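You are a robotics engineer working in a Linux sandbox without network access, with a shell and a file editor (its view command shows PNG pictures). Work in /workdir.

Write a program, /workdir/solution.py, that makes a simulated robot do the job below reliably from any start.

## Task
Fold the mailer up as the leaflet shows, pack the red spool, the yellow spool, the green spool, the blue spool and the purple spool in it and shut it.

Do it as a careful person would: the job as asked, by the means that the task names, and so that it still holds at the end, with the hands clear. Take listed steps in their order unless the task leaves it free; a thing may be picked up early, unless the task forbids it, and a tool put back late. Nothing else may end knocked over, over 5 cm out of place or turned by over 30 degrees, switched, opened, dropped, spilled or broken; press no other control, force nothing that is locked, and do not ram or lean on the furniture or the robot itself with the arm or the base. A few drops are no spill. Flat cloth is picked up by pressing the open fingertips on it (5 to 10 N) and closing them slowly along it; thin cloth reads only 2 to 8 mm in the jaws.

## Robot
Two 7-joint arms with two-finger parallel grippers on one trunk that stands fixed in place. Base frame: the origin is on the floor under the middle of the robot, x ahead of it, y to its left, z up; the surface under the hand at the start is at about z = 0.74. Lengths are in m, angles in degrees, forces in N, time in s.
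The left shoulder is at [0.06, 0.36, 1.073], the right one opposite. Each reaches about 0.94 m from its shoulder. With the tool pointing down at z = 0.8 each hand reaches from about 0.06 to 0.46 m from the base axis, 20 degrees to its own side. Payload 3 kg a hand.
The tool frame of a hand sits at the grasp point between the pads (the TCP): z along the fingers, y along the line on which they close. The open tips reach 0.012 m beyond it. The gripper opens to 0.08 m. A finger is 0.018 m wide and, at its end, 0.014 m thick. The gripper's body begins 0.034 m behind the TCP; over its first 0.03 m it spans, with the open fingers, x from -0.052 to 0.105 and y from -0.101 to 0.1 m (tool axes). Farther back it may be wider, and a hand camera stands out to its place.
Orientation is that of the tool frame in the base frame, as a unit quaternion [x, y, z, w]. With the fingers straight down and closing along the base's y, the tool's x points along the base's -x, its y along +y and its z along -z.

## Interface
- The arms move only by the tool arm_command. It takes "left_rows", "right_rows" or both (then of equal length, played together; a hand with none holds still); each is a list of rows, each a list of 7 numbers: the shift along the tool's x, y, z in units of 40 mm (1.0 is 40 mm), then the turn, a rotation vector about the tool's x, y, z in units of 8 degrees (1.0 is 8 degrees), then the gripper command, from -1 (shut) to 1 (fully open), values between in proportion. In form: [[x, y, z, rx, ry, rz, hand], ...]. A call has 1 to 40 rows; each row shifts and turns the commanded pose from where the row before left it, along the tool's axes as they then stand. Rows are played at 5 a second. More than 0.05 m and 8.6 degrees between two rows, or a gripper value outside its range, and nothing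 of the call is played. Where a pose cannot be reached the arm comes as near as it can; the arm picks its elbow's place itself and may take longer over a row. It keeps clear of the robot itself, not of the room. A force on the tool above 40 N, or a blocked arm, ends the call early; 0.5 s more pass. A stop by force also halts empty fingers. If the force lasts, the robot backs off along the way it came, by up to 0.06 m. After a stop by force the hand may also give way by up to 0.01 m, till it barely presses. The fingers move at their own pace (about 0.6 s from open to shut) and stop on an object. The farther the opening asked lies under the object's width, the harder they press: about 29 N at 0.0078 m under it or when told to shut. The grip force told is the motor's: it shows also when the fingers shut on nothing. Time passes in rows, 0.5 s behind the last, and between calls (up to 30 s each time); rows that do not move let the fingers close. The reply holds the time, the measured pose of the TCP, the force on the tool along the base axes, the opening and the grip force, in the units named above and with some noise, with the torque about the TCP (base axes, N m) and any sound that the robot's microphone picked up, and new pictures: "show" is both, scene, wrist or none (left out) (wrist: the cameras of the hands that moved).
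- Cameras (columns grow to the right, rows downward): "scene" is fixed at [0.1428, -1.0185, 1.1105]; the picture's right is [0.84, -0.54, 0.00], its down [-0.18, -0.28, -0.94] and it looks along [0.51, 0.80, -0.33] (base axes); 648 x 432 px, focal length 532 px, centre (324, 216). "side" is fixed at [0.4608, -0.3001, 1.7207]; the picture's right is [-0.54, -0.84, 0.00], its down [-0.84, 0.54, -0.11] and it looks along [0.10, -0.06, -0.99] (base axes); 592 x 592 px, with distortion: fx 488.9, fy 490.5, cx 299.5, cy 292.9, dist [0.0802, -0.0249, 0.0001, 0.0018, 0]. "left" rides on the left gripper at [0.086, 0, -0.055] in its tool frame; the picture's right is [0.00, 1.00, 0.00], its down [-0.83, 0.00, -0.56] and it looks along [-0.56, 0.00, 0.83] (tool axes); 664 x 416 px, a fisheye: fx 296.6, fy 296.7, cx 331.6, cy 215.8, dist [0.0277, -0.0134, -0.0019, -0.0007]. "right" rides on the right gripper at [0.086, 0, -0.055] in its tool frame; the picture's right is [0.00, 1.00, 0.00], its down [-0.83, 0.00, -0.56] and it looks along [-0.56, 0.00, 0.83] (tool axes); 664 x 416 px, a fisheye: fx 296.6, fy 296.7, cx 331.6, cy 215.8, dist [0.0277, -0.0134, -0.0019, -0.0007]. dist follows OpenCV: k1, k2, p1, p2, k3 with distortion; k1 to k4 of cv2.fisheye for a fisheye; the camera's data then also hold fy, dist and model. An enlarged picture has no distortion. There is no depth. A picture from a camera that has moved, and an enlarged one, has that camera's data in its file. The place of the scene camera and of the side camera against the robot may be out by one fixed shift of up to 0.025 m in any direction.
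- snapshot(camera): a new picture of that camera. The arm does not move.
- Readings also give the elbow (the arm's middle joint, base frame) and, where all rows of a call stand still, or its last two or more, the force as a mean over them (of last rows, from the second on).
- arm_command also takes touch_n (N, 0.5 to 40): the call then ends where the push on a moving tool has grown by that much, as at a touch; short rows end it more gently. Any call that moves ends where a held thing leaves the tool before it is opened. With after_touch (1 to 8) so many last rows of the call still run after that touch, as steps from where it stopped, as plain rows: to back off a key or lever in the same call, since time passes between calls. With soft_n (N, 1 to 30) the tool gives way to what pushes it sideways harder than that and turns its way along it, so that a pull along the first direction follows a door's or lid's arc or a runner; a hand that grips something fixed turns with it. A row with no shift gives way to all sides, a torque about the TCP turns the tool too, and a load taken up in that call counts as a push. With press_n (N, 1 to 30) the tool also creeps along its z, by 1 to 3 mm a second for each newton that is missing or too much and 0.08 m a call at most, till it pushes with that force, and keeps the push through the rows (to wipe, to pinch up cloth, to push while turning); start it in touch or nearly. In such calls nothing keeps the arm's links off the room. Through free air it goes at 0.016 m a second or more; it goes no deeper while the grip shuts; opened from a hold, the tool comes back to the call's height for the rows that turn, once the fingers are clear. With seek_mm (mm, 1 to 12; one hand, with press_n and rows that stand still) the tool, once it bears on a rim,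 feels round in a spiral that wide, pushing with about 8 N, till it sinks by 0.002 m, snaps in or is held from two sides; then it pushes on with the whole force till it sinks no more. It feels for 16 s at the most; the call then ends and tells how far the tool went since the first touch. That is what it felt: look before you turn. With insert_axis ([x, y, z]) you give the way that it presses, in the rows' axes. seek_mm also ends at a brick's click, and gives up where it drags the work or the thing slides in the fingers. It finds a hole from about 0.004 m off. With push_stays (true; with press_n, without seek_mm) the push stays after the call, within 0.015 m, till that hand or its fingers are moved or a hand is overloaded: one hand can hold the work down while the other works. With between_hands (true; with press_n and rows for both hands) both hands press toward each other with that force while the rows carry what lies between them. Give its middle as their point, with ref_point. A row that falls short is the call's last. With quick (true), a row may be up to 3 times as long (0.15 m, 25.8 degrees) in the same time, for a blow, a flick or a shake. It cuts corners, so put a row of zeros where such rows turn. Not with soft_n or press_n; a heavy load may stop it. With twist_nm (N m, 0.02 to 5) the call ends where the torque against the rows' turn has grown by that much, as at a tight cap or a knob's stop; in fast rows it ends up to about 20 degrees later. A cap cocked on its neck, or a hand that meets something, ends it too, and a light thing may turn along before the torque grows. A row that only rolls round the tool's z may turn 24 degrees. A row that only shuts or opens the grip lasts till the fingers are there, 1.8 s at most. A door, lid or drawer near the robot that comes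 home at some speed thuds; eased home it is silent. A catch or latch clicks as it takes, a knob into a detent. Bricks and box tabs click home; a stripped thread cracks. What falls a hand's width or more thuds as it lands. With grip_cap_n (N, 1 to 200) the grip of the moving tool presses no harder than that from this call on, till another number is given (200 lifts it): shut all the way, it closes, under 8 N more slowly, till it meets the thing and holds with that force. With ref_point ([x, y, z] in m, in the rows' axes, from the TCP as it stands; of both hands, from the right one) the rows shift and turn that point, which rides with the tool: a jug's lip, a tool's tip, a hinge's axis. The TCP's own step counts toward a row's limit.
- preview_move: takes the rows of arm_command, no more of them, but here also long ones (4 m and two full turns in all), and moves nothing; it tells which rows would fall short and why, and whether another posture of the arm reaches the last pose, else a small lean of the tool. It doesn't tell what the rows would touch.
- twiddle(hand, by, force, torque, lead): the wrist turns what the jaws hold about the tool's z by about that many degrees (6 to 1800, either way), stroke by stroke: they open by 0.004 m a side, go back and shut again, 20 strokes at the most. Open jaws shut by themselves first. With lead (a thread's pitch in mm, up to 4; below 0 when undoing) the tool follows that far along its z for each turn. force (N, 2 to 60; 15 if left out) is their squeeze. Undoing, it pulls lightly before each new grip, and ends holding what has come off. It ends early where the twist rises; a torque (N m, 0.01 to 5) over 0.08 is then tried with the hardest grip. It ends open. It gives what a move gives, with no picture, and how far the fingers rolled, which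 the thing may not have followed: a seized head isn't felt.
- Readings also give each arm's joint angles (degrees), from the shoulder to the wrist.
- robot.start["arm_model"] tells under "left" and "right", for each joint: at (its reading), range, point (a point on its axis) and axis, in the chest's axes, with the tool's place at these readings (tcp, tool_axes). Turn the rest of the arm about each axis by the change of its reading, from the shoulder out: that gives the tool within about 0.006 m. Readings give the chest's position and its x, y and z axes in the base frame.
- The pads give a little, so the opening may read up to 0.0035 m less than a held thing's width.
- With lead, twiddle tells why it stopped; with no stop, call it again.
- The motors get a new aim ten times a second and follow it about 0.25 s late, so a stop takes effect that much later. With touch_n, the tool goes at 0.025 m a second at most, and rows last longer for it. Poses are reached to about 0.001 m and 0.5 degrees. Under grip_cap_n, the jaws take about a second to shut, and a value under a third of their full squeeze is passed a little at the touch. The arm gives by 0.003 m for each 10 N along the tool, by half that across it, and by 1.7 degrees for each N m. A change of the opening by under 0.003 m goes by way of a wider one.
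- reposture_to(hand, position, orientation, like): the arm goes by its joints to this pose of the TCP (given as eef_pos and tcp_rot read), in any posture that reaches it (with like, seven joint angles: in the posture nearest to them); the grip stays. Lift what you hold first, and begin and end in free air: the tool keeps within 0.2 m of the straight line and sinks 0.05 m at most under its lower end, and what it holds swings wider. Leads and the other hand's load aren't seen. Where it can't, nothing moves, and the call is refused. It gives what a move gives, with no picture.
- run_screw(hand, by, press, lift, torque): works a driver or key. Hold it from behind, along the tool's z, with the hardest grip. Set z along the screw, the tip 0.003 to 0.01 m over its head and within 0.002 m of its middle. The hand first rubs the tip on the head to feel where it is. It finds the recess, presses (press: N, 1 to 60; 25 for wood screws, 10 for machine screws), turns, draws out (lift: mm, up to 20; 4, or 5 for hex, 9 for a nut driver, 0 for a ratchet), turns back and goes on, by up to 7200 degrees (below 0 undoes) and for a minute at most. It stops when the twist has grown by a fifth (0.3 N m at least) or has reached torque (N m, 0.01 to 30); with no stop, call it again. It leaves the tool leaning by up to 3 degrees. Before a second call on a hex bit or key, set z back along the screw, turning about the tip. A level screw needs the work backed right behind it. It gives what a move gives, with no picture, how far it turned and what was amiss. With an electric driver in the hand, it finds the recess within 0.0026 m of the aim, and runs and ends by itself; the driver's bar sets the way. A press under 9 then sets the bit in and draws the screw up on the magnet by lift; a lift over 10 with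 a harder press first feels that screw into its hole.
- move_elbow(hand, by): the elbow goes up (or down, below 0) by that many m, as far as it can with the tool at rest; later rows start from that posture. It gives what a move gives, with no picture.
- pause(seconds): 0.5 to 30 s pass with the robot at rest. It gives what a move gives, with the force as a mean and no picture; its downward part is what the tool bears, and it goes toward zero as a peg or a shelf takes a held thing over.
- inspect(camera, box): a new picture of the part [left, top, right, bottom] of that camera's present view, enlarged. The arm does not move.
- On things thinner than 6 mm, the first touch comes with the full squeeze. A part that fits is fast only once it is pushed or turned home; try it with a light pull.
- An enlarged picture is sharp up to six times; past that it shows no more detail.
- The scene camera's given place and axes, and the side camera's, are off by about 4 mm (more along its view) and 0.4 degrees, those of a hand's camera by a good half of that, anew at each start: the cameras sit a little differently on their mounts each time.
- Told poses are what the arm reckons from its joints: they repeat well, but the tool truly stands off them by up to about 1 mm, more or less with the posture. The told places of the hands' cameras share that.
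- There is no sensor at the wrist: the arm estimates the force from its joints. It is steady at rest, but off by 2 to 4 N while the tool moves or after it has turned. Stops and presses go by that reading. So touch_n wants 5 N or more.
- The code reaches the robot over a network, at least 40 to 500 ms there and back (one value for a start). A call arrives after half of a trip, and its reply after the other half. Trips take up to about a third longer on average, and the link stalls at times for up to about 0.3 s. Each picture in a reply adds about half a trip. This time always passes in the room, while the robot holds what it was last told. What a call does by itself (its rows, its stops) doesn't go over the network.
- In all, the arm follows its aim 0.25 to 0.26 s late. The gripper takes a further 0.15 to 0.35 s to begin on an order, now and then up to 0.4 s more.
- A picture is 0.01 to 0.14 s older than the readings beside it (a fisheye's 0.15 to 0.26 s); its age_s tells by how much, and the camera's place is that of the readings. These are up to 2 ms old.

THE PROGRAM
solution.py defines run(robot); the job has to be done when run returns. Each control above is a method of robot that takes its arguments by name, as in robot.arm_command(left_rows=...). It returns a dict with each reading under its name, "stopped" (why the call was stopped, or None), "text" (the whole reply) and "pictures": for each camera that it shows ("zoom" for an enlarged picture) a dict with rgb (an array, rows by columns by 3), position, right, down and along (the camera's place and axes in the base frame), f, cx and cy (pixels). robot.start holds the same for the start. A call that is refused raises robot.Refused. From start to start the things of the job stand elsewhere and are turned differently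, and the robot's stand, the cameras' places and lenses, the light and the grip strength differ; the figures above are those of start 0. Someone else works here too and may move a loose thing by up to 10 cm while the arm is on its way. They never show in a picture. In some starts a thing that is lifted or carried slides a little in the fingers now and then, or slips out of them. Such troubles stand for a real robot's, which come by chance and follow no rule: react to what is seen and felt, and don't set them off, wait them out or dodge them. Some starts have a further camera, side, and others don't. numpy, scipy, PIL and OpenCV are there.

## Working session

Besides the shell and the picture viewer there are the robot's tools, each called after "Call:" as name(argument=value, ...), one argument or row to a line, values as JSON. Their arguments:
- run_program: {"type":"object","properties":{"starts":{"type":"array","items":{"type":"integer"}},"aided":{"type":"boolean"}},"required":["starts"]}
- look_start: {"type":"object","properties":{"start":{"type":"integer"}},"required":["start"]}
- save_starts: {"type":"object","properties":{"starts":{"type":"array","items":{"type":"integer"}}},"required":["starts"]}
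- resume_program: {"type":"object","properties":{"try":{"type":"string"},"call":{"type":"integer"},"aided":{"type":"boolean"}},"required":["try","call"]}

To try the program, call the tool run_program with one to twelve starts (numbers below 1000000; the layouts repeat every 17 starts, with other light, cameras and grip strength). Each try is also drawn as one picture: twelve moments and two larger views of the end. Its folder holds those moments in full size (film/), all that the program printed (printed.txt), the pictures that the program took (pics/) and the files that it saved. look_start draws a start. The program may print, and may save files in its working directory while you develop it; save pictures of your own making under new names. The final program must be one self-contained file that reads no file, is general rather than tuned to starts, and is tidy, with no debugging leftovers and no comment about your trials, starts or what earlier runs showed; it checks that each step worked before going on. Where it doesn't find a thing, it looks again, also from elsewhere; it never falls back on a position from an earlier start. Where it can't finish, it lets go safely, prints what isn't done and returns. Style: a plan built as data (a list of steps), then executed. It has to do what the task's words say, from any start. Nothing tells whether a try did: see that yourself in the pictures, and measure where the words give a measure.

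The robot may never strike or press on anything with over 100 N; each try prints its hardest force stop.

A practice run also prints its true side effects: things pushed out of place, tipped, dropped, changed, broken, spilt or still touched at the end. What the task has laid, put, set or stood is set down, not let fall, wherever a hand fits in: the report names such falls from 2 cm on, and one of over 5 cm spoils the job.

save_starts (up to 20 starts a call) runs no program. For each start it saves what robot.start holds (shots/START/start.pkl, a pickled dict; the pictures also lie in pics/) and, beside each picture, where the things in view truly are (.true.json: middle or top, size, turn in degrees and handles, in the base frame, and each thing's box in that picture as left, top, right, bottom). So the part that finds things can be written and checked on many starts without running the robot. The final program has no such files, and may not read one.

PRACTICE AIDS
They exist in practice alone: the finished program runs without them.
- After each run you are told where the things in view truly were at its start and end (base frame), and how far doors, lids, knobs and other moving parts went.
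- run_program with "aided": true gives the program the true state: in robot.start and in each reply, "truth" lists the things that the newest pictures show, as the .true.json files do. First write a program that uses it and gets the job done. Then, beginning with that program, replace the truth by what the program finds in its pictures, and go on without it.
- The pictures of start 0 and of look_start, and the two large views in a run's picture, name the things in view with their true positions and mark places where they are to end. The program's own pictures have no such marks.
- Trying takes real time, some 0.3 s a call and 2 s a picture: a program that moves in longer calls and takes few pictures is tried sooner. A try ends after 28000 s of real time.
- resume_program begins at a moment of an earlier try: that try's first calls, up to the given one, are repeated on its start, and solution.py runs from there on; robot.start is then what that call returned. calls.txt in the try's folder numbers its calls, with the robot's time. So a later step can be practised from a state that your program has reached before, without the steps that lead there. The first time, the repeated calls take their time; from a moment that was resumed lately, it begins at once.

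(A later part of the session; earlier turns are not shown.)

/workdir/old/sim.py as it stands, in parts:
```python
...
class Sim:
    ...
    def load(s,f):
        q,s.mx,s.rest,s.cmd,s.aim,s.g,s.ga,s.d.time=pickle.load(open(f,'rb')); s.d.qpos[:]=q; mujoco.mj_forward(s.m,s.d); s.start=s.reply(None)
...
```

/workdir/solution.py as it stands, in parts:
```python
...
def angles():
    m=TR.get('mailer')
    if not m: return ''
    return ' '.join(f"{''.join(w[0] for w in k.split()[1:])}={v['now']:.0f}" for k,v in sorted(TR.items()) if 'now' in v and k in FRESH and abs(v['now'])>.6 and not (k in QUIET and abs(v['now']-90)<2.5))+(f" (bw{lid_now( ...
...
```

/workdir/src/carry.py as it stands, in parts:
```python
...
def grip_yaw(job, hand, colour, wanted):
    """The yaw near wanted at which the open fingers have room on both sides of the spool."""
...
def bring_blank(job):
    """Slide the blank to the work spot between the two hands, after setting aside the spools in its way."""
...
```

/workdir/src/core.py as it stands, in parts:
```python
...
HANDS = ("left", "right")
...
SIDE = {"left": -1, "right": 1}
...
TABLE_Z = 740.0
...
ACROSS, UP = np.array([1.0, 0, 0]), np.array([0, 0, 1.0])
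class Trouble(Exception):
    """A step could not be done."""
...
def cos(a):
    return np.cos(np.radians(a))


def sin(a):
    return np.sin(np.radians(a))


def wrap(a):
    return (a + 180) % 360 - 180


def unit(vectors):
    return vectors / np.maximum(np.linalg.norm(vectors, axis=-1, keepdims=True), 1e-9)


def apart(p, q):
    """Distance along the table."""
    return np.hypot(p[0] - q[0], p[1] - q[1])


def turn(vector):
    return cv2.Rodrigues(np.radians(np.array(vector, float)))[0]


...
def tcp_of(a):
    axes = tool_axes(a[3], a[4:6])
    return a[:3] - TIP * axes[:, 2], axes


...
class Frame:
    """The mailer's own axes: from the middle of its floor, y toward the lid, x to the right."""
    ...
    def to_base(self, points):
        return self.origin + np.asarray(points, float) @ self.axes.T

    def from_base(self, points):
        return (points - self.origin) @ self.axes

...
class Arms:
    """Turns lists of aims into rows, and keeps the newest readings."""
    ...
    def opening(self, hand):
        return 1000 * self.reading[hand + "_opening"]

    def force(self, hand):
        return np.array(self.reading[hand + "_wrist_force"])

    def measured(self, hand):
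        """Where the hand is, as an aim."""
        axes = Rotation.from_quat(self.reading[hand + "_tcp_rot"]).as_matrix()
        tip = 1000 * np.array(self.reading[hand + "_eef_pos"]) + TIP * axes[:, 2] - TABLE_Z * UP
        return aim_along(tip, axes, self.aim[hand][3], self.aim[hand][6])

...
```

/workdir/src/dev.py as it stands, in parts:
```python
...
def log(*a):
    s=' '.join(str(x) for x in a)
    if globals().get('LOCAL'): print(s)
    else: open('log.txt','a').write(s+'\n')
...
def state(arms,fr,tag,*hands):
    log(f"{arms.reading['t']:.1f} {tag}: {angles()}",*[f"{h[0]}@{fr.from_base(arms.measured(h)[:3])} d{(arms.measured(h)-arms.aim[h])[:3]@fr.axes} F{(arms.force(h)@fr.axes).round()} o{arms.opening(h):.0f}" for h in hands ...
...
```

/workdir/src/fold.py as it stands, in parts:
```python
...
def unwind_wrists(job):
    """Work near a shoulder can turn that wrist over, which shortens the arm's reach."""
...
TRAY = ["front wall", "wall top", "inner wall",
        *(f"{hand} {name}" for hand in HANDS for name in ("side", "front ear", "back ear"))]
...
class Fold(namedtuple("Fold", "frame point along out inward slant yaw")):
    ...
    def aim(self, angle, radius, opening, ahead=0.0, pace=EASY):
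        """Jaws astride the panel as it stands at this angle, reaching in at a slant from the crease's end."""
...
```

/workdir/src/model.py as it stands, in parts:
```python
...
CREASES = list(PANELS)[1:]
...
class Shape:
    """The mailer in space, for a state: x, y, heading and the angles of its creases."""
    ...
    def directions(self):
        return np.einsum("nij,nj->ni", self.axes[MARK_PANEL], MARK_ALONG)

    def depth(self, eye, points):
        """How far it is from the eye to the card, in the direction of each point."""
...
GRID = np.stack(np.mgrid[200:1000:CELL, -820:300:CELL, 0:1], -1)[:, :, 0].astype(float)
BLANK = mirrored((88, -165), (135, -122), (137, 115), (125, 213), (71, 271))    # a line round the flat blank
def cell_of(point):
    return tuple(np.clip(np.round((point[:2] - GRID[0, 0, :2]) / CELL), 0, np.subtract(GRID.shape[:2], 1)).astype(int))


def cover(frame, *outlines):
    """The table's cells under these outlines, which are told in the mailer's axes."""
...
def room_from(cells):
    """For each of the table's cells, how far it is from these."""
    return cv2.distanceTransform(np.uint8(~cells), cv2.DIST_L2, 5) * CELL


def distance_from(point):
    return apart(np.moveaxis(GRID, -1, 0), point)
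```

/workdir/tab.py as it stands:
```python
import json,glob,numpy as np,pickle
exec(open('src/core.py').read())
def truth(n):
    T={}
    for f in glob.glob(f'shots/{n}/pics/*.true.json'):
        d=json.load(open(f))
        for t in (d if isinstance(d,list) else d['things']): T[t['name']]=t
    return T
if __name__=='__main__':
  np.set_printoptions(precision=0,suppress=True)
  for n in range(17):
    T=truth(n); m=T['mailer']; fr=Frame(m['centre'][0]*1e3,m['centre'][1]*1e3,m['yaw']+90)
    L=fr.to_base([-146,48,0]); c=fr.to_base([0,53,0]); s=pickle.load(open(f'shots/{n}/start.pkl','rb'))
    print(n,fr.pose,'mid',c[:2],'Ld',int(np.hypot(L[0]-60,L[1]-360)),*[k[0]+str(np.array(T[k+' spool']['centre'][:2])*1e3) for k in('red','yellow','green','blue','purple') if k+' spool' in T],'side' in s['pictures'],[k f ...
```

View /workdir/tmp/a.png

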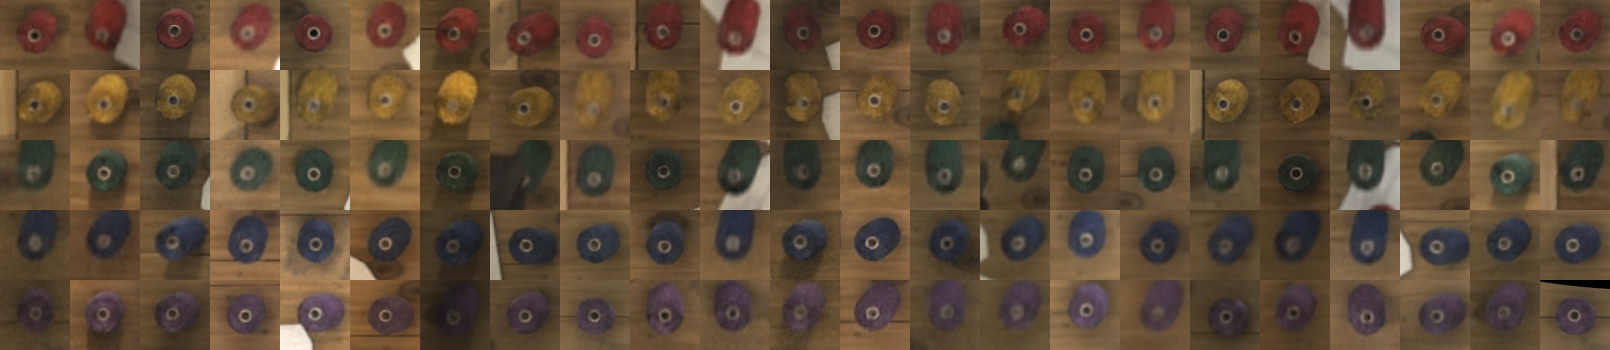

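```bash
cd /workdir && cat > src/eyes.py <<'E'

# ---------------------------------------------------------------- seeing

# Tints, as (log red/green, log green/blue) against that of the table's wood.
TINTS = {"wood": (0, 0), "grey": (-0.17, -0.27), "red": (0.38, -0.25), "yellow": (0.02, 0.26),
         "green": (-0.33, -0.18), "blue": (-0.25, -0.51), "purple": (-0.01, -0.5)}
# The gripper's parts besides its fingers, as boxes in its tool axes: body, plug, camera, wrist.
HAND_BOXES = [((-30, -104, -100), (30, 104, -30)), ((-56, -36, -85), (-28, 36, -42)),
              ((40, -24, -95), (110, 24, -38)), ((-65, -65, -330), (65, 65, -100))]


class View:
    """A hand camera's picture, with the places of that camera and of the two hands."""

    def __init__(self, hand, picture, hands, wood=None):
        self.hand, self.picture, self.hands = hand, picture, hands
        rgb = np.float32(picture["rgb"])
        self.light = cv2.GaussianBlur(rgb.min(2), (0, 0), 0.7)
        tint = -np.diff(np.log(cv2.GaussianBlur(rgb, (0, 0), 1.3) + 4), axis=2)
        middle = tint[20:280:3, 120:540:3].reshape(-1, 2)
        warm = middle.sum(1) > np.percentile(middle.sum(1), 85) - 0.2
        self.wood = np.median(middle[warm], 0) if wood is None else wood
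        self.kind = np.uint8(np.argmin([np.sum((tint - np.float32(self.wood + t)) ** 2, 2) for t in TINTS.values()], 0))
        self.mount(np.zeros(6))

    def mount(self, error):
        """Set the camera's place, given its shift and turn on its mount."""
        told = np.c_[self.picture["right"], self.picture["down"], self.picture["along"]]
        self.eye = 1000 * np.array(self.picture["position"]) - TABLE_Z * UP + told @ error[:3]
        self.axes = told @ turn(error[3:])

    def project(self, points):
        lens, seen = self.picture, (points - self.eye) @ self.axes
        off = np.hypot(seen[..., 0], seen[..., 1]) + 1e-9
        angle = np.minimum(np.arctan2(off, seen[..., 2]), 1.5)
        bent = angle * np.polyval([*lens["dist"][::-1], 1], angle ** 2)
        return seen[..., :2] * (bent / off)[..., None] * (lens["f"], lens["fy"]) + (lens["cx"], lens["cy"])

    def frames(self, pixels, margin=6):
        """Whether these pixels lie in the picture and in the fisheye's circle."""
        lens, height = self.picture, len(self.light)
        inside = np.hypot(pixels[..., 0] - lens["cx"], pixels[..., 1] - lens["cy"]) < lens["cx"] - 8 - margin
        return inside & (pixels[..., 1] > margin) & (pixels[..., 1] < height - margin)

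    def shows(self, points, *kinds):
        """Whether the picture has one of these tints at each of the points."""
        pixels = self.project(points)
        framed = self.frames(pixels, 2)
        column, row = np.moveaxis((pixels * framed[..., None] + 0.5).astype(int), -1, 0)
        return framed & np.isin(list(TINTS), kinds)[self.kind[row, column]]

    def hidden(self, points):
        """Whether a hand stands between the camera and each of the points."""
        hidden = np.zeros(len(points), bool)
        for hand, pose in self.hands.items():
            (tcp, axes), gap = tcp_of(pose), pose[6] / 2
            boxes = [((-11, s * (gap - 2), back), (11, s * (gap + thick), front))
                     for s in (-1, 1) for thick, back, front in ((17, -8, 14), (27, -36, -8))]
            start, ways = (self.eye - tcp) @ axes, (points - self.eye) @ axes + 1e-9
            for box in boxes + HAND_BOXES[:1 if hand == self.hand else None]:
                crossings = (np.array(box)[:, None] - start) / ways
                hidden |= np.maximum(crossings.min(0).max(1), 0) < np.minimum(crossings.max(0).min(1), 1)
        return hidden


Edges = namedtuple("Edges", "marks across pixels offsets noise")


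def find_edges(view, shape, reach):
    """Seek the card's outline within reach mm of where the shape has it.

    Gives the marks on that outline, and for each the way across it in the picture, where it was found,
    how many pixels off that is (infinite for none), and how many pixels off it may well be.
    """
    marks = np.flatnonzero(view.frames(view.project(shape.marks)))
    points = shape.marks[marks]
    far = np.linalg.norm(points - view.eye, axis=1)
    pixel = far / view.picture["f"]
    out = unit(np.cross(points - view.eye, shape.directions()[marks]))
    depths = np.array([shape.depth(view.eye, points + s * 0.4 * out) for s in (-1, 1)])
    out[depths[0] > depths[1]] *= -1
    keep = np.flatnonzero((abs(depths.min(0) - far) < 8) & np.isinf(depths.max(0)))
    keep = keep[np.isinf(shape.depth(view.eye, (points + 3.5 * pixel[:, None] * out)[keep])) & ~view.hidden(points[keep])]
    marks, points, out, pixel = marks[keep], points[keep], out[keep], pixel[keep]
    pixels = view.project(points)
    across = unit(view.project(points + out) - pixels)
    if not len(marks):
        return Edges(marks, across, pixels, pixel, pixel)

    limit = np.clip(reach / pixel, 2.5, 24)[:, None]
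    steps = np.arange(-27, 27.1, 0.5)
    lines = np.float32(pixels[:, None] + steps[:, None] * across[:, None])
    light = cv2.remap(view.light, lines, None, cv2.INTER_LINEAR, borderMode=cv2.BORDER_REPLICATE)
    drop = np.roll(light, 2, 1) - np.roll(light, -2, 1)
    contrast = np.log((np.roll(light, 5, 1) + 8) / (np.roll(light, -5, 1) + 8))
    before, after = np.roll(drop, 1, 1), np.roll(drop, -1, 1)
    peaks = (drop >= before) & (drop > after) & (abs(steps) <= limit) & (contrast > 0.25)
    best = np.arange(len(marks)), np.argmax(peaks * drop / (1 + (steps / limit) ** 2), 1)
    offsets = steps[best[1]] + 0.25 * (after - before)[best] / np.maximum(2 * drop - before - after, 1e-6)[best]
    offsets = np.where(peaks[best], offsets, 0)
    return Edges(marks, across, pixels + offsets[:, None] * across, np.where(peaks[best], offsets, np.inf),
                 np.hypot(0.5, 0.4 / pixel))


def fit(views, state, mounts, doubt, mount_doubt=0.0):
    """Fit the mailer's state, and the cameras' mounts, to the outlines in these views.

    doubt tells how far off each number of the state may be. Also gives the share of the outline that was found.
    """
    prior = np.r_[state, mounts["left"], mounts["right"]]
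    doubt = np.r_[doubt, np.tile(np.multiply(mount_doubt, (2, 2, 3, 0.3, 0.3, 0.3)), 2)]
    guess, nudges = prior.copy(), np.diag(doubt)[doubt > 0]

    def unpack(numbers):
        errors = dict(zip(HANDS, numbers[-12:].reshape(2, 6)))
        for view in views:
            view.mount(errors[view.hand])
        return numbers[:-12], errors

    def misses(numbers):
        marks = Shape(unpack(numbers)[0]).marks
        return np.concatenate([np.sum((e.pixels - view.project(marks[e.marks])) * e.across, 1) / e.noise
                               for view, e in zip(views, edges)])

    for reach in (10, 7, 4, 2.5, 2):
        shape = Shape(unpack(guess)[0])
        edges = [find_edges(view, shape, reach) for view in views]
        found, miss = np.concatenate([np.isfinite(e.offsets) for e in edges]), misses(guess)
        slopes = np.array([(miss - misses(guess + 0.01 * nudge)) / 0.01 for nudge in nudges]).T
        gone, step = (guess - prior)[doubt > 0] / doubt[doubt > 0], np.zeros(len(nudges))
        for tolerance in (reach * 1.5, reach, reach / 2, reach / 2):
            weighted = slopes.T * found / (1 + ((miss - slopes @ step) / tolerance) ** 2) / 6
            step = np.linalg.solve(weighted @ slopes + np.eye(len(step)), weighted @ miss - gone)
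        guess += step @ nudges
    agreement = np.sum(found & (abs(misses(guess)) < 2.5)) / max(len(found), 30)
    return *unpack(guess), agreement


def search(views, state, span):
    """The poses within span of the state's at which the mailer best covers card, with bare wood round it."""
    frame, shape = Frame(*state[:3]), Shape(state)
    inside = frame.from_base(shape.marks[::14])
    cells = np.stack(np.mgrid[-200:200:12, -220:320:12, 0:1], -1).reshape(-1, 3)
    gap = np.linalg.norm(cells[:, None] - frame.from_base(shape.marks[::4]), axis=2).min(1)
    around = cells[(gap > 6) & (gap < 30)][::2]
    outside = [around[np.isinf(shape.depth(view.eye, frame.to_base(around)))] for view in views]

    def merit(poses):
        def placed(points):
            c, s = cos(poses[:, 2:] - 90), sin(poses[:, 2:] - 90)
            x, y, z = points.T
            return np.stack([poses[:, :1] + c * x - s * y, poses[:, 1:2] + s * x + c * y, 0 * c + z], -1)

        return sum(view.shows(placed(inside), "grey").sum(1) - view.shows(placed(ring), "grey").sum(1)
                   for view, ring in zip(views, outside))

    def lattice(middle, half, step):
        axes = [m + s * np.arange(-(h // s), h // s + 1) for m, h, s in zip(middle, half, step)]
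        return np.stack(np.meshgrid(*axes), -1).reshape(-1, 3)

    coarse = np.array([30, 30, 15])
    poses = lattice(state[:3], span, coarse)
    merits, best = merit(poses).astype(float), []
    for _ in range(4):
        pose = poses[np.argmax(merits)]
        merits[(np.hypot(*(poses - pose)[:, :2].T) < 70) & (abs(wrap(poses[:, 2] - pose[2])) < 40)] = -np.inf
        for part in (2, 4, 8):
            near = lattice(pose, 2 * coarse / part, coarse / part)
            pose = near[np.argmax(merit(near))]
        best.append(pose)
    return best


def find_spools(views, colours):
    """Where the spools of these colours stand, of those that are seen."""
    radius = np.hypot(*np.mgrid[-10:11, -10:11]) * CELL
    disc, ring = radius < 17, (radius > 28) & (radius < 38)
    pattern = np.float32(disc / disc.sum() - 1.5 * ring / ring.sum())
    patch = np.stack(np.mgrid[-34:35, -34:35, 0:1], -1).reshape(-1, 3)
    middles, places = GRID + 11 * UP, {}
    for colour in colours:
        likeness = np.array([cv2.filter2D(np.float32(view.shows(middles, colour)), -1, pattern) for view in views])
        index, *cell = np.unravel_index(np.argmax(likeness), likeness.shape)
        if likeness.max() > 0.55:
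            points = middles[tuple(cell)] + patch
            places[colour] = points[views[index].shows(points, colour)].mean(0)[:2]
    return places


def find_clutter(views, known):
    """The table's cells that aren't seen to be bare, leaving out the known ones and small stains."""
    bare = known | np.any([view.shows(GRID, "wood") for view in views], 0)
    block = cv2.getStructuringElement(cv2.MORPH_ELLIPSE, (11, 11))
    return cv2.morphologyEx(cv2.medianBlur(np.uint8(~bare), 5), cv2.MORPH_OPEN, block) > 0

E
cat > ld.py <<'E'
import os,time,sys
from tab import *
for f in ('model','eyes','fold','carry'): exec(open(f'/workdir/src/{f}.py').read())
np.set_printoptions(precision=1,suppress=True,linewidth=220)
COL=['red','yellow','green','blue','purple']
class R_:
    def __init__(s,st): s.start=st
def draw(view,state,k=1,reach=2.5):
    im=cv2.resize(np.ascontiguousarray(view.picture['rgb'][...,::-1]),None,fx=k,fy=k,interpolation=cv2.INTER_CUBIC); sh=Shape(state); e=find_edges(view,sh,reach)
    for p,o,n in zip(view.project(sh.marks[e.marks]),e.offsets,e.noise): cv2.circle(im,tuple(int(v) for v in ((p+.5)*k-.5)*16),20,(0,255,0) if abs(o/n)<2.5 else (0,0,255),-1,cv2.LINE_AA,4)
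    return im
def sheet(ims,cols,f='tmp/a.png'):
    ims=list(ims)
    while len(ims)%cols: ims.append(ims[0]*0)
    cv2.imwrite(f,np.vstack([np.hstack(ims[i:i+cols]) for i in range(0,len(ims),cols)]))
E
cat > t1.py <<'E'
from ld import *
ims=[]
for n in sorted(os.listdir('shots'),key=int):
    s=pickle.load(open(f'shots/{n}/start.pkl','rb')); T=truth(n); m=T['mailer']; tp=np.array([m['centre'][0]*1e3,m['centre'][1]*1e3,m['yaw']+90]); A=Arms(R_(s)); t0=time.time()
    V=[View(h,s['pictures'][h],dict(A.aim)) for h in HANDS]; st=np.r_[560,-330,0,np.zeros(14)]; t1=time.time()
    ps=search(V,st,(210,240,180)); t2=time.time()
    fits=sorted([fit(V,np.r_[p,st[3:]],{h:np.zeros(6) for h in HANDS},np.r_[10,10,5,np.zeros(14)],1) for p in ps],key=lambda f:-f[2]); t3=time.time(); st,mo,ag=fits[0]
    for v in V: v.mount(mo[v.hand])
    sp=find_spools(V,COL); e=st[:3]-tp; e[2]=wrap(e[2]); t4=time.time()
    print(n,e,[round(float(f[2]),2) for f in fits],[round(float(apart(sp[c],np.array(T[c+' spool']['centre'])*1e3)),1) if c in sp and c+' spool' in T else None for c in COL],np.diff([t0,t1,t2,t3,t4]))
    known=room_from(cover(Frame(*st[:3]),BLANK))<10
    cl=find_clutter(V,known); im=np.full((*cl.shape,3),220,'u1'); im[cl]=(0,0,200); im[known]=(0,200,0); ims.append(np.ascontiguousarray(im[::-1,::-1])); cv2.putText(ims[-1],n,(5,20),0,.6,(0,0,0),2)
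sheet(ims,6)
E
python3 t1.py
```

```text
0 [-1.4 -1.4  0.3] [1.0, 0.34, 0.26, 0.1] [1.0, 0.9, 3.8, 7.4, 2.2] [0.1 0.4 0.3 0.1]
1 [-0.9 -1.9 -0.6] [0.96, 0.57, 0.3, 0.18] [5.1, 2.8, 2.6, 7.0, 1.6] [0.1 0.3 0.3 0.1]
2 [-1.7 -3.6 -0.6] [0.99, 0.33, 0.33, 0.14] [4.0, 5.4, 5.7, 13.8, 1.8] [0.1 0.3 0.3 0.1]
3 [ 0.6 -0.2 -0.1] [1.0, 0.31, 0.15, 0.14] [1.7, 2.2, 1.5, 5.8, 3.1] [0.1 0.4 0.3 0.1]
4 [-0.3 -1.6  0.4] [1.0, 0.28, 0.18, 0.17] [3.0, 5.3, 7.9, 7.3, 1.3] [0.1 0.4 0.3 0.1]
5 [-0.  -2.8 -0.2] [1.0, 0.55, 0.29, 0.12] [4.0, 2.6, 2.1, 2.3, 1.6] [0.1 0.4 0.3 0.1]
6 [-1.1 -2.3 -0.1] [0.99, 0.34, 0.22, 0.13] [2.9, 5.1, 3.1, 1.3, 4.8] [0.1 0.4 0.3 0.1]
7 [ 3.4 -2.5 -0.3] [1.0, 0.37, 0.2, 0.08] [1.5, 2.8, 2.2, 3.9, 4.5] [0.1 0.4 0.3 0.1]
8 [ 4.9 -3.5  0.1] [0.91, 0.22, 0.09, 0.09] [4.2, 4.8, 4.1, 6.0, 3.4] [0.1 0.4 0.3 0.1]
9 [ 0.9 -2.9 -0.5] [0.99, 0.55, 0.28, 0.1] [3.3, 3.2, 2.3, 8.0, 3.6] [0.1 0.3 0.3 0.1]
10 [ 2.  -2.2 -0.3] [0.93, 0.42, 0.37, 0.15] [4.8, 6.3, 0.4, 2.6, 1.2] [0.1 0.4 0.3 0.1]
11 [-0.  -3.2 -0.5] [0.99, 0.51, 0.33, 0.18] [5.7, 2.1, 6.3, 9.3, 6.8] [0.1 0.4 0.3 0.1]
12 [-2.2 -3.4 -0.3] [1.0, 0.29, 0.12, 0.1] [4.4, 4.2, 3.8, 5.8, 5.3] [0.1 0.3 0.3 0.1]
13 [2.3 0.6 0.7] [1.0, 0.35, 0.19, 0.18] [3.0, 6.6, 5.9, 1.5, 1.8] [0.1 0.3 0.3 0.1]
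14 [-0.7 -1.6 -0.1] [1.0, 0.31, 0.13, 0.08] [2.5, 8.2, 6.9, 2.1, 3.4] [0.1 0.4 0.3 0.1]
15 [-1.3 -0.5  0.1] [1.0, 0.58, 0.37, 0.2] [1.1, 8.2, 5.5, 4.4, 3.4] [0.1 0.3 0.3 0.1]
16 [ 0.5  1.5 -0.1] [1.0, 0.22, 0.15, 0.14] [1.2, 8.0, 8.3, 1.9, 1.2] [0.1 0.3 0.3 0.1]
17 [ 0.7 -1.   0.2] [1.0, 0.27, 0.16, 0.11] [0.7, 0.5, 6.2, 1.8, 1.5] [0.1 0.4 0.3 0.1]
18 [-1.2  0.3 -0.3] [0.97, 0.59, 0.31, 0.14] [0.8, 6.6, 7.3, 5.8, 2.8] [0.1 0.3 0.3 0.1]
27 [ 1.9  0.2 -0.3] [0.94, 0.38, 0.2, 0.16] [2.4, 9.1, 0.7, 2.3, 1.6] [0.1 0.4 0.3 0.1]
1000 [ 0.6 -0.7  0.1] [1.0, 0.33, 0.11, 0.09] [0.8, 2.0, 1.6, 2.3, 1.7] [0.1 0.4 0.3 0.1]
54321 [ 1.4 -1.2  0.1] [1.0, 0.34, 0.13, 0.11] [1.4, 3.6, 1.5, 2.9, 3.2] [0.1 0.3 0.3 0.1]
999999 [ 1.6 -2.2  0. ] [0.91, 0.22, 0.06, 0.06] [1.1, 3.7, 1.9, 3.7, 0.7] [0.1 0.3 0.3 0.1]
```

View /workdir/tmp/a.png

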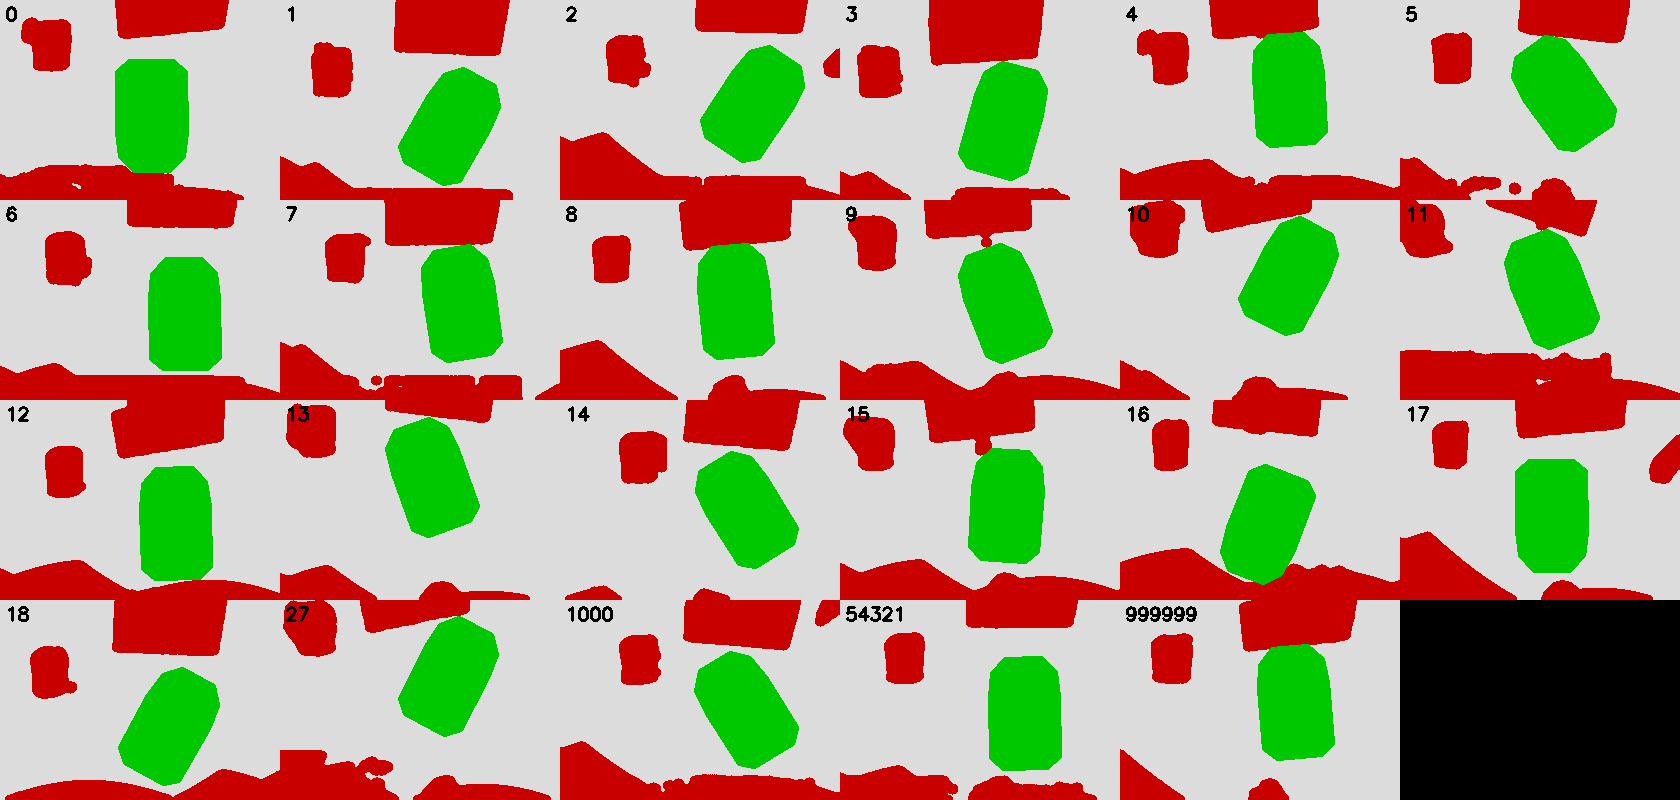

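```bash
cd /workdir && python3 - <<'E'
s=open('src/eyes.py').read()
a=s.index('        likeness = np.array([cv2.filter2D'); b=s.index('    return places')
s=s[:a]+'''        sightings = []
        for view in views:
            likeness = cv2.filter2D(np.float32(view.shows(middles, colour)), -1, pattern)
            if likeness.max() > 0.55:
                points = middles.reshape(-1, 3)[np.argmax(likeness)] + patch
                middle = points[view.shows(points, colour)].mean(0)
                sightings.append((likeness.max() - apart(middle, view.eye) / view.eye[2] / 4, *middle[:2]))
        if sightings:
            places[colour] = np.array(max(sightings)[1:])
'''+s[b:]
open('src/eyes.py','w').write(s)
E
cat > src/plan.py <<'E'

# ---------------------------------------------------------------- the job

class Job:
    """What is known of the mailer, the spools and the table."""

    def __init__(self, robot):
        self.arms = Arms(robot)
        self.frame = None
        self.spot = None
        self.angles = dict.fromkeys(CREASES, 0.0)
        self.spools = {}
        self.cluttered = None
        self.mounts = {hand: np.zeros(6) for hand in HANDS}
        self.wood = {hand: View(hand, robot.start["pictures"][hand], {}).wood for hand in HANDS}

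    @staticmethod
    def require(condition, complaint):
        if not condition:
            raise Trouble(complaint)

    def state(self):
        return np.r_[self.frame.pose, [self.angles[name] for name in CREASES]]

    def take(self, state):
        self.frame, self.angles = Frame(*state[:2], wrap(state[2])), dict(zip(CREASES, state[3:]))

    def view(self, hand):
        picture = self.arms.note(self.arms.robot.snapshot(camera=hand))["pictures"][hand]
        view = View(hand, picture, {h: self.arms.measured(h) for h in HANDS}, self.wood[hand])
        view.mount(self.mounts[hand])
        return view

    def views_from(self, stations):
        views = []
        for aims in stations:
            self.arms.travel(aims, min(a[2] for a in aims.values()))
            views += map(self.view, aims)
        return views

    def look(self, *hands, loose=(), expect=()):
        self.angles.update(expect)
        doubt = [4, 4, 2, *(8 if name in loose or self.angles[name] else 0 for name in CREASES)]
        state, _, self.agreement = fit([self.view(hand) for hand in hands], self.state(), self.mounts, doubt)
        self.take(state)

    def look_at_spools(self, hand):
        """Note the spools that stand near this hand, and tell which they are."""
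        view = self.view(hand)
        seen = {colour: place for colour, place in find_spools([view], PLACES).items()
                if apart(place, view.eye) < 1.2 * view.eye[2]}
        self.spools.update(seen)
        return seen

    def spool_cells(self, but=None, radius=19):
        cells = np.zeros(GRID.shape[:2], bool)
        for colour, place in self.spools.items():
            if colour != but:
                cells |= distance_from(place) < radius
        return cells

    def is_packed(self, colour):
        x, y, _ = self.frame.from_base([*self.spools[colour], 0])
        return abs(x) < 66 and -45 < y < 49


def survey(job):
    """Find the blank, the spools and the free part of the table, from several places."""
    views = job.views_from([{"left": aim((420, -60, 290), 0, opening=80), "right": aim((400, -480, 290), 0, opening=80)},
                            {"left": aim((600, -80, 290), -70, opening=80), "right": aim((620, -560, 290), 70, opening=80)}])
    flat = np.zeros(len(CREASES))
    fits = [fit(views, np.r_[pose, flat], job.mounts, np.r_[10, 10, 5, flat], 1)
            for pose in search(views, np.r_[560, -330, 0, flat], (210, 270, 180))]
    state, mounts, agreement = max(fits, key=lambda result: result[2])
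    job.require(agreement > 0.7, "the flat mailer isn't to be seen")
    job.take(state)
    job.mounts = mounts
    for view in views:
        view.mount(mounts[view.hand])
    job.spools = find_spools(views, PLACES)
    job.require(len(job.spools) == len(PLACES), "a spool isn't to be seen")
    job.cluttered = find_clutter(views, (room_from(cover(job.frame, BLANK)) < 6) | job.spool_cells(radius=30))


def calibrate(job):
    """See the flat blank from three sides with each hand, which tells how the cameras sit on their mounts."""
    views = job.views_from([{hand: job.frame.aim((s * x, y, 130), s * yaw) for hand, s in SIDE.items()}
                            for x, y, yaw in ((125, 170, 150), (110, 40, 90), (130, -40, 20))])
    state, mounts, agreement = fit(views, job.state(), job.mounts, np.r_[5, 5, 2, np.zeros(len(CREASES))], 1)
    job.require(agreement > 0.7, "the flat mailer isn't where it was put")
    job.take(state)
    job.mounts = mounts


# Where each spool goes in the box, and the yaw of the hand that sets it down.
PLACES = {"red": (-50, -7, 90), "yellow": (0, -7, 90), "green": (50, -7, 90), "blue": (31, 32, 0), "purple": (-31, 32, 0)}

Step = namedtuple("Step", "name act arguments", defaults=[()])
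PLAN = [
    Step("find the things", survey),
    Step("bring the blank between the hands", bring_blank),
    Step("calibrate the cameras", calibrate),
    Step("fold the right side up", fold_side, ["right"]),
    Step("fold the left side up", fold_side, ["left"]),
    Step("fold the left ears in", fold_ears, ["left"]),
    Step("fold the right ears in", fold_ears, ["right"]),
    Step("lift the front wall", lift_front),
    Step("roll the inner wall over", roll_front),
    Step("seat the tabs", seat_front),
    Step("raise the back wall and the lid", raise_lid),
    Step("fold the wings and the flap in", fold_wings_and_flap),
    *(Step(f"pack the {colour} spool", pack, [colour, *place]) for colour, place in PLACES.items()),
    Step("shut the lid", shut),
]

E
cat > src/dev.py <<'E'

# ---- development helpers (aided) ----
import pickle, traceback
np.set_printoptions(precision=1,suppress=True,linewidth=200)
TR={}; FRESH=[]; SHOTS=[]; NOW={'step':''}; USE_TRUTH=True; VERBOSE=True
TN={k:'mailer '+k.replace('wing','lid wing').replace('flap','lid flap') for k in CREASES}
AB={k:''.join(w[0] for w in k.split()) for k in CREASES}
def log(*a): open('log.txt','a').write(' '.join(str(x) for x in a)+'\n')
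def _take(r):
    if r.get('truth'):
        FRESH[:]=[t['name'] for t in r['truth']]
        for t in r['truth']: TR[t['name']]=t
def true_frame():
    m=TR['mailer']; c=np.array(m['centre'][:2])*1e3; a=m['yaw']
    return Frame(*c,wrap(a+90))
def true_state():
    ang={k:TR.get(TN[k],{}).get('now',0) for k in CREASES}
    if 'mailer back wall' not in FRESH and 'mailer lid' in FRESH:
        p=true_frame().from_base(np.array(TR['mailer lid']['pivot'])*1e3-TABLE_Z*UP); ang['back wall']=np.degrees(np.arctan2(p[2]-1.4,p[1]-66.5)); TR.setdefault('mailer back wall',{})['now']=ang['back wall']
    return np.r_[true_frame().pose,[ang[k] for k in CREASES]]
def show(st,fresh=True):
    return f"{st[0]:.0f},{st[1]:.0f},{st[2]:.0f} "+' '.join(f"{AB[k]}{v:.0f}" for k,v in zip(CREASES,st[3:]) if abs(v)>1.5 and not (k in TRAY and abs(v-90)<2.5) and (not fresh or TN[k] in FRESH or k=='back wall'))
_note=Arms.note; CALLS=[0]
def note(self,r):
    _take(r); CALLS[0]+=1
    if r.get('stopped'): log('  STOP',r['stopped'][:130])
    extra=[l for l in r.get('text','').split('\n') if l and not l.startswith(('t:','left_','right_','chest','left joints','right joints','stopped in','stops so far')) and 'times; it has' not in l]
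    _note(self,r)
    if not r.get('pictures'):
        if extra: log('  TEXT',' / '.join(extra)[:200])
        if VERBOSE and NOW.get('job') and NOW['job'].frame:
            fr=true_frame() if 'mailer' in TR else NOW['job'].frame
            log(f" .{CALLS[0]} {self.reading['t']:.0f}s",show(true_state())+f" t{TR['mailer']['tilt']}" if 'mailer' in TR else '',*[f"| {fr.from_base(self.measured(h)[:3]).round()} F{(self.force(h)@fr.axes).round()} o{self.opening(h):.0f} j{self.reading[h+'_joint angles'][4]:.0f}" for h in HANDS])
    return r
Arms.note=note
_view=Job.view
def view(self,hand):
    v=_view(self,hand); p=dict(v.picture); p['rgb']=cv2.imencode('.png',p['rgb'])[1]
    rec=dict(step=NOW['step'],call=CALLS[0],hand=hand,picture=p,hands=v.hands,wood=v.wood,mount=self.mounts[hand],truth=true_state() if 'mailer' in TR else None,spools={c:np.array(TR[c+' spool']['centre'])*1e3 for c in PLACES if c+' spool' in TR},prior=self.state() if self.frame else None,look=NOW.get('look'))
    pickle.dump(rec,open('looks.pkl','ab')); return v
Job.view=view
_look=Job.look
def look(self,*hands,**k):
    NOW['look']=(CALLS[0],k)
    try: _look(self,*hands,**k)
    except Trouble as e:
        log('  LOOK TROUBLE',e)
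        if not USE_TRUTH: raise
    finally: NOW['look']=None
    st=self.state()
    if 'mailer' in TR:
        t=true_state(); log(f'  look{CALLS[0]}',*[h[0] for h in hands],f'{self.agreement:.2f} err',(st-t)[:3],show(st,False))
        if USE_TRUTH: self.take(t)
    else: log(f'  look{CALLS[0]}',*[h[0] for h in hands],f'{self.agreement:.2f}',show(st,False))
Job.look=look
_las=Job.look_at_spools
def las(self,hand):
    seen=_las(self,hand); log('  spools',hand[0],*[f"{c}{p-np.array(TR[c+' spool']['centre'][:2])*1e3 if c+' spool' in TR else p.round()}" for c,p in seen.items()]); return seen
Job.look_at_spools=las
def run_steps(robot,first=0,last=99,setup=None):
    _take(robot.start); job=NOW['job']=Job(robot)
    try:
        if setup: setup(job)
        for step in PLAN[first:last]:
            NOW['step']=step.name; log('##',step.name,CALLS[0],round(job.arms.reading['t']))
            unwind_wrists(job); step.act(job,*step.arguments)
            if step.act in (survey,calibrate): log('  mounts',*job.mounts.values(),'err',job.frame.pose-true_frame().pose if 'mailer' in TR else '')
            if step.act is bring_blank: log('  spot',job.spot.pose)
    except Trouble as e: log('TROUBLE',e,[(f.name,f.lineno) for f in traceback.extract_tb(e.__traceback__)])
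    except Exception: log(traceback.format_exc()[-900:])
E
cat > mk <<'E'
#!/bin/sh
cd /workdir; cat src/core.py src/model.py src/eyes.py src/fold.py src/carry.py src/plan.py src/dev.py $1 > solution.py; python3 -c "exec(open('solution.py').read())"
E
echo 'def run(robot): run_steps(robot)' > x1.py; ./mk x1.py
cat > t2.py <<'E'
from ld import *
exec(open('src/plan.py').read())
ims=[]
class FA:
    def __init__(s): s.aim={h:aim((0,0,0)) for h in HANDS}
    def travel(s,*a): pass
    def move(s,p):
        for h in p:
            cv2.polylines(im,[np.int32([cell_of(a)[::-1] for a in p[h]])],False,(0,0,0) if h=='left' else (255,0,0),2)
        out.append(f"carry{''.join(h[0] for h in p)}{len(p[h])}")
def pick(job,hand,colour,yaw): out.append(f"{hand[0]}:{colour}@{grip_yaw(job,hand,colour,yaw)}")
def put(job,hand,colour,way,goal): cv2.arrowedLine(im,cell_of(job.spools[colour])[::-1],cell_of(goal)[::-1],(200,0,200),2)
for n in range(17):
    s=pickle.load(open(f'shots/{n}/start.pkl','rb')); T=truth(n); m=T['mailer']; job=Job(R_(s)); job.frame=Frame(m['centre'][0]*1e3,m['centre'][1]*1e3,m['yaw']+90)
    V=[View(h,s['pictures'][h],dict(job.arms.aim)) for h in HANDS]; job.spools=find_spools(V,COL); job.cluttered=find_clutter(V,(room_from(cover(job.frame, BLANK)) < 6) | job.spool_cells(radius=30))
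    im=np.full((*GRID.shape[:2],3),220,'u1'); im[job.cluttered]=(0,0,200); im[cover(job.frame,BLANK)]=(150,220,150); im[job.spool_cells()]=(0,150,255)
    job.arms=FA(); job.look=lambda *a:None; job.look_at_spools=lambda h:None; out=[]; t=time.time()
    try: bring_blank(job)
    except Trouble as e: out.append(str(e))
    c=cover(job.spot,BLANK); im[c]=im[c]*.7
    print(n,job.spot.pose,*out,round(time.time()-t,1)); ims.append(np.ascontiguousarray(im[::-1,::-1])); cv2.putText(ims[-1],str(n),(5,20),0,.6,(0,0,0),2)
sheet(ims,6)
E
python3 t2.py
```

```text
Traceback (most recent call last):
  File "/workdir/t2.py", line 18, in <module>
    try: bring_blank(job)
         ~~~~~~~~~~~^^^^^
  File "<string>", line 158, in bring_blank
  File "<string>", line 57, in park
  File "<string>", line 24, in pick
TypeError: argument of type 'NoneType' is not iterable
```

View /workdir/tmp/a.png

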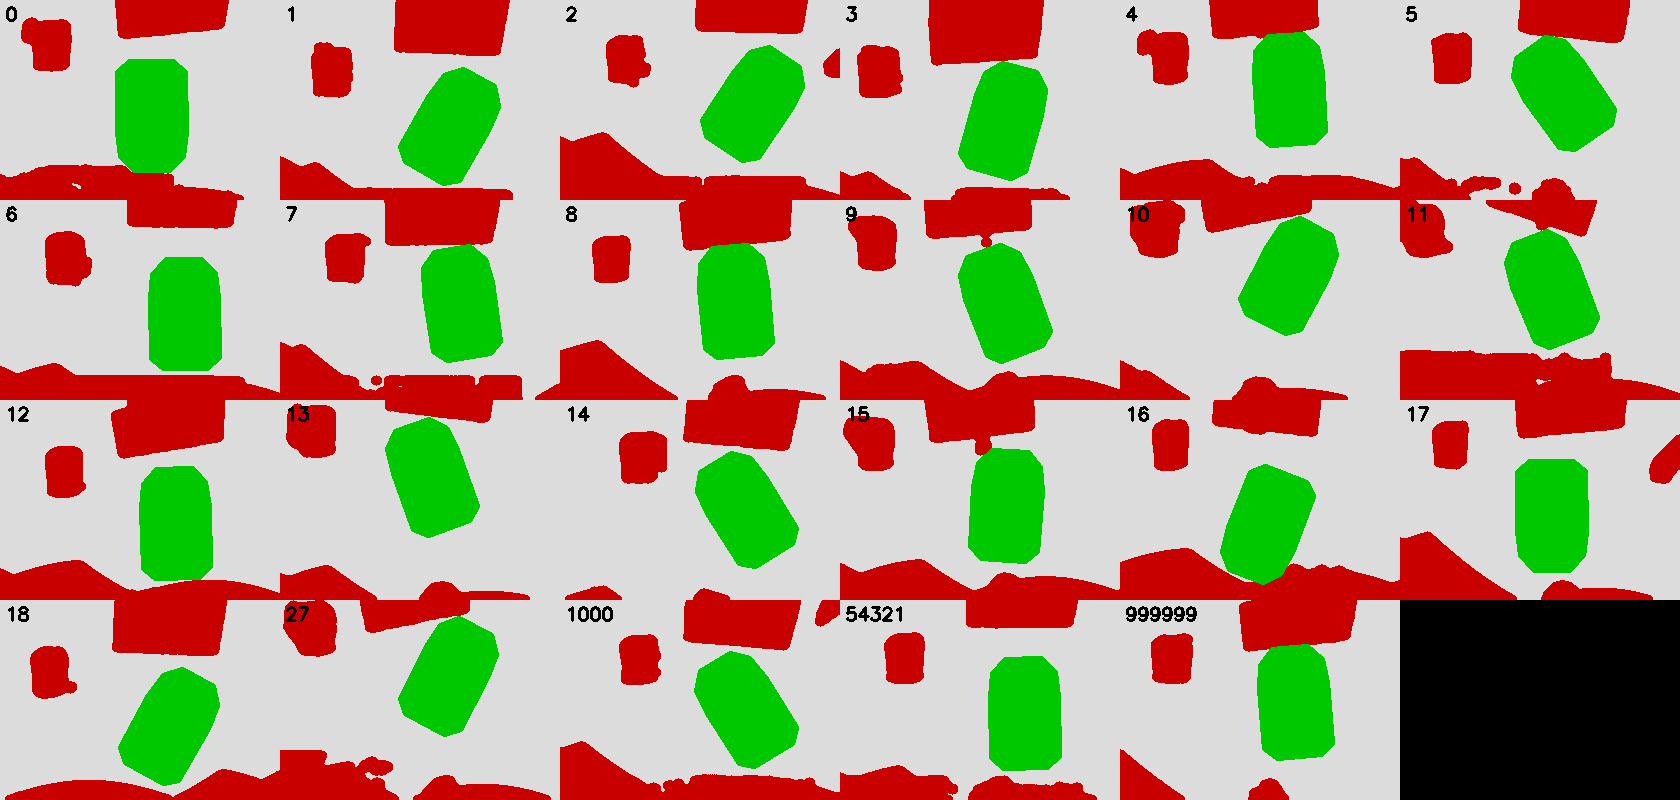

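```bash
cd /workdir && sed -i '1s/.*/exec(open("ld.py").read())/' t2.py && rm -f tmp/a.png && python3 t2.py
```

```text
0 [ 495. -200.    4.] l:purple@-45 r:blue@45 carrylr12 carryr12 l:purple@-45 carrylr9 l:purple@-45 carryr12 l:purple@-45 carrylr6 l:purple@-45 carryr12 l:purple@-45 carrylr6 l:purple@-45 carryr12 carryr12 carryr12 carryr12 carryr12 the blank doesn't come to the work spot 0.7
1 [ 485. -200.    4.] l:purple@-45 r:blue@45 r:red@45 carrylr41 0.2
2 [ 495. -230.    0.] l:purple@-45 r:blue@45 carrylr13 carryr12 carrylr11 carrylr29 0.2
3 [ 455. -210.    4.] l:purple@-45 l:blue@-45 r:red@45 r:green@45 carrylr28 0.1
4 [ 495. -200.    4.] l:blue@-45 l:purple@-45 carrylr20 carrylr16 0.1
5 [ 495. -200.    4.] l:blue@-45 l:purple@-45 carrylr42 0.1
6 [ 485. -220.    0.] r:purple@45 r:blue@45 r:red@45 carrylr27 0.1
7 [ 495. -220.    4.] l:purple@-45 l:blue@-45 r:yellow@45 carrylr32 0.1
8 [ 495. -200.    4.] l:purple@-45 l:blue@-45 carrylr31 0.1
9 [ 495. -200.    4.] l:purple@-45 l:blue@-45 carrylr32 0.1
10 [ 495. -200.    4.] l:purple@-45 r:blue@45 r:red@45 r:green@45 carrylr25 carrylr27 0.2
11 [ 495. -200.    4.] l:purple@-45 l:blue@-45 r:green@45 r:yellow@30 carrylr35 0.2
12 [ 475. -230.    4.] l:blue@-45 r:purple@45 carrylr26 0.1
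13 [ 495. -200.    4.] l:purple@-45 l:blue@-45 carrylr41 0.1
14 [ 465. -280.    4.] l:purple@-45 l:blue@-45 r:yellow@30 carryr12 carrylr29 0.2
15 [ 485. -180.    4.] l:blue@-30 l:purple@-45 r:yellow@45 r:green@45 carrylr32 0.2
16 [ 495. -200.    4.] l:blue@-45 r:purple@45 carrylr10 l:blue@-30 carryr12 l:blue@-45 l:purple@-45 carrylr6 l:blue@-45 l:purple@-45 carryr12 l:blue@-45 l:purple@-45 carrylr6 l:purple@-45 carryr12 l:purple@-45 carryr12 carryr12 carryr12 the blank doesn't come to the work spot 0.6
```

View /workdir/tmp/a.png

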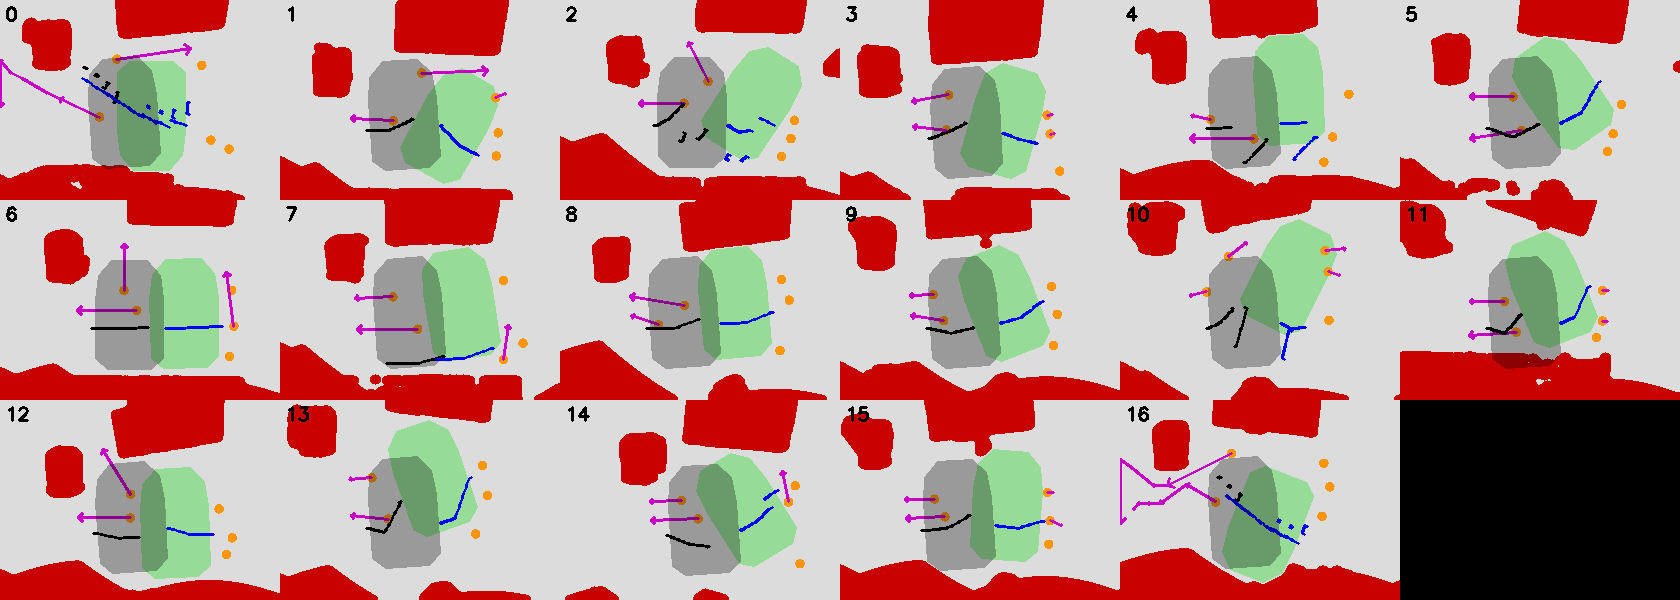

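```bash
cd /workdir && cat > tmp/h.py <<'E'
exec(open("ld.py").read())
ims=[]
for n in (9,3,0):
    s=pickle.load(open(f'shots/{n}/start.pkl','rb')); A=Arms(R_(s)); v=View('right',s['pictures']['right'],{}); c=s['pictures']['side']
    res=[]
    for z in range(-30,80,5):
        P=np.stack(np.mgrid[480:700:2,-790:-670:2,z:z+1],-1)[:,:,0].astype(float)
        a=cv2.remap(v.light,np.float32(v.project(P)),None,1)
        Q=((P+TABLE_Z*UP)/1e3-c['position'])@np.array([c['right'],c['down'],c['along']]).T; K=np.array([[c['f'],0,c['cx']],[0,c.get('fy',c['f']),c['cy']],[0,0,1]])
        b=cv2.remap(np.float32(c['rgb'].min(2)),cv2.projectPoints(Q.reshape(-1,3),np.zeros(3),np.zeros(3),K,np.array(c['dist'],float))[0].reshape(*P.shape[:2],2).astype('f'),None,1)
    ims.append(cv2.resize(s['pictures']['scene']['rgb'][...,::-1],(648,432)))
s=pickle.load(open(f'shots/11/start.pkl','rb')); ims.append(s['pictures']['scene']['rgb'][...,::-1])
sheet(ims,2)
print([v for k,v in truth(11).items() if 'lag' in k])
E
PYTHONPATH=. python3 tmp/h.py
```

```text
Traceback (most recent call last):
  File "/workdir/tmp/h.py", line 1, in <module>
    exec(open("ld.py").read())
    ~~~~^^^^^^^^^^^^^^^^^^^^^^
  File "<string>", line 2, in <module>
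  File "/workdir/tab.py", line 2, in <module>
    exec(open('src/core.py').read())
    ~~~~^^^^^^^^^^^^^^^^^^^^^^^^^^^^
  File "<string>", line 7, in <module>
ModuleNotFoundError: No module named 'cv2'
```

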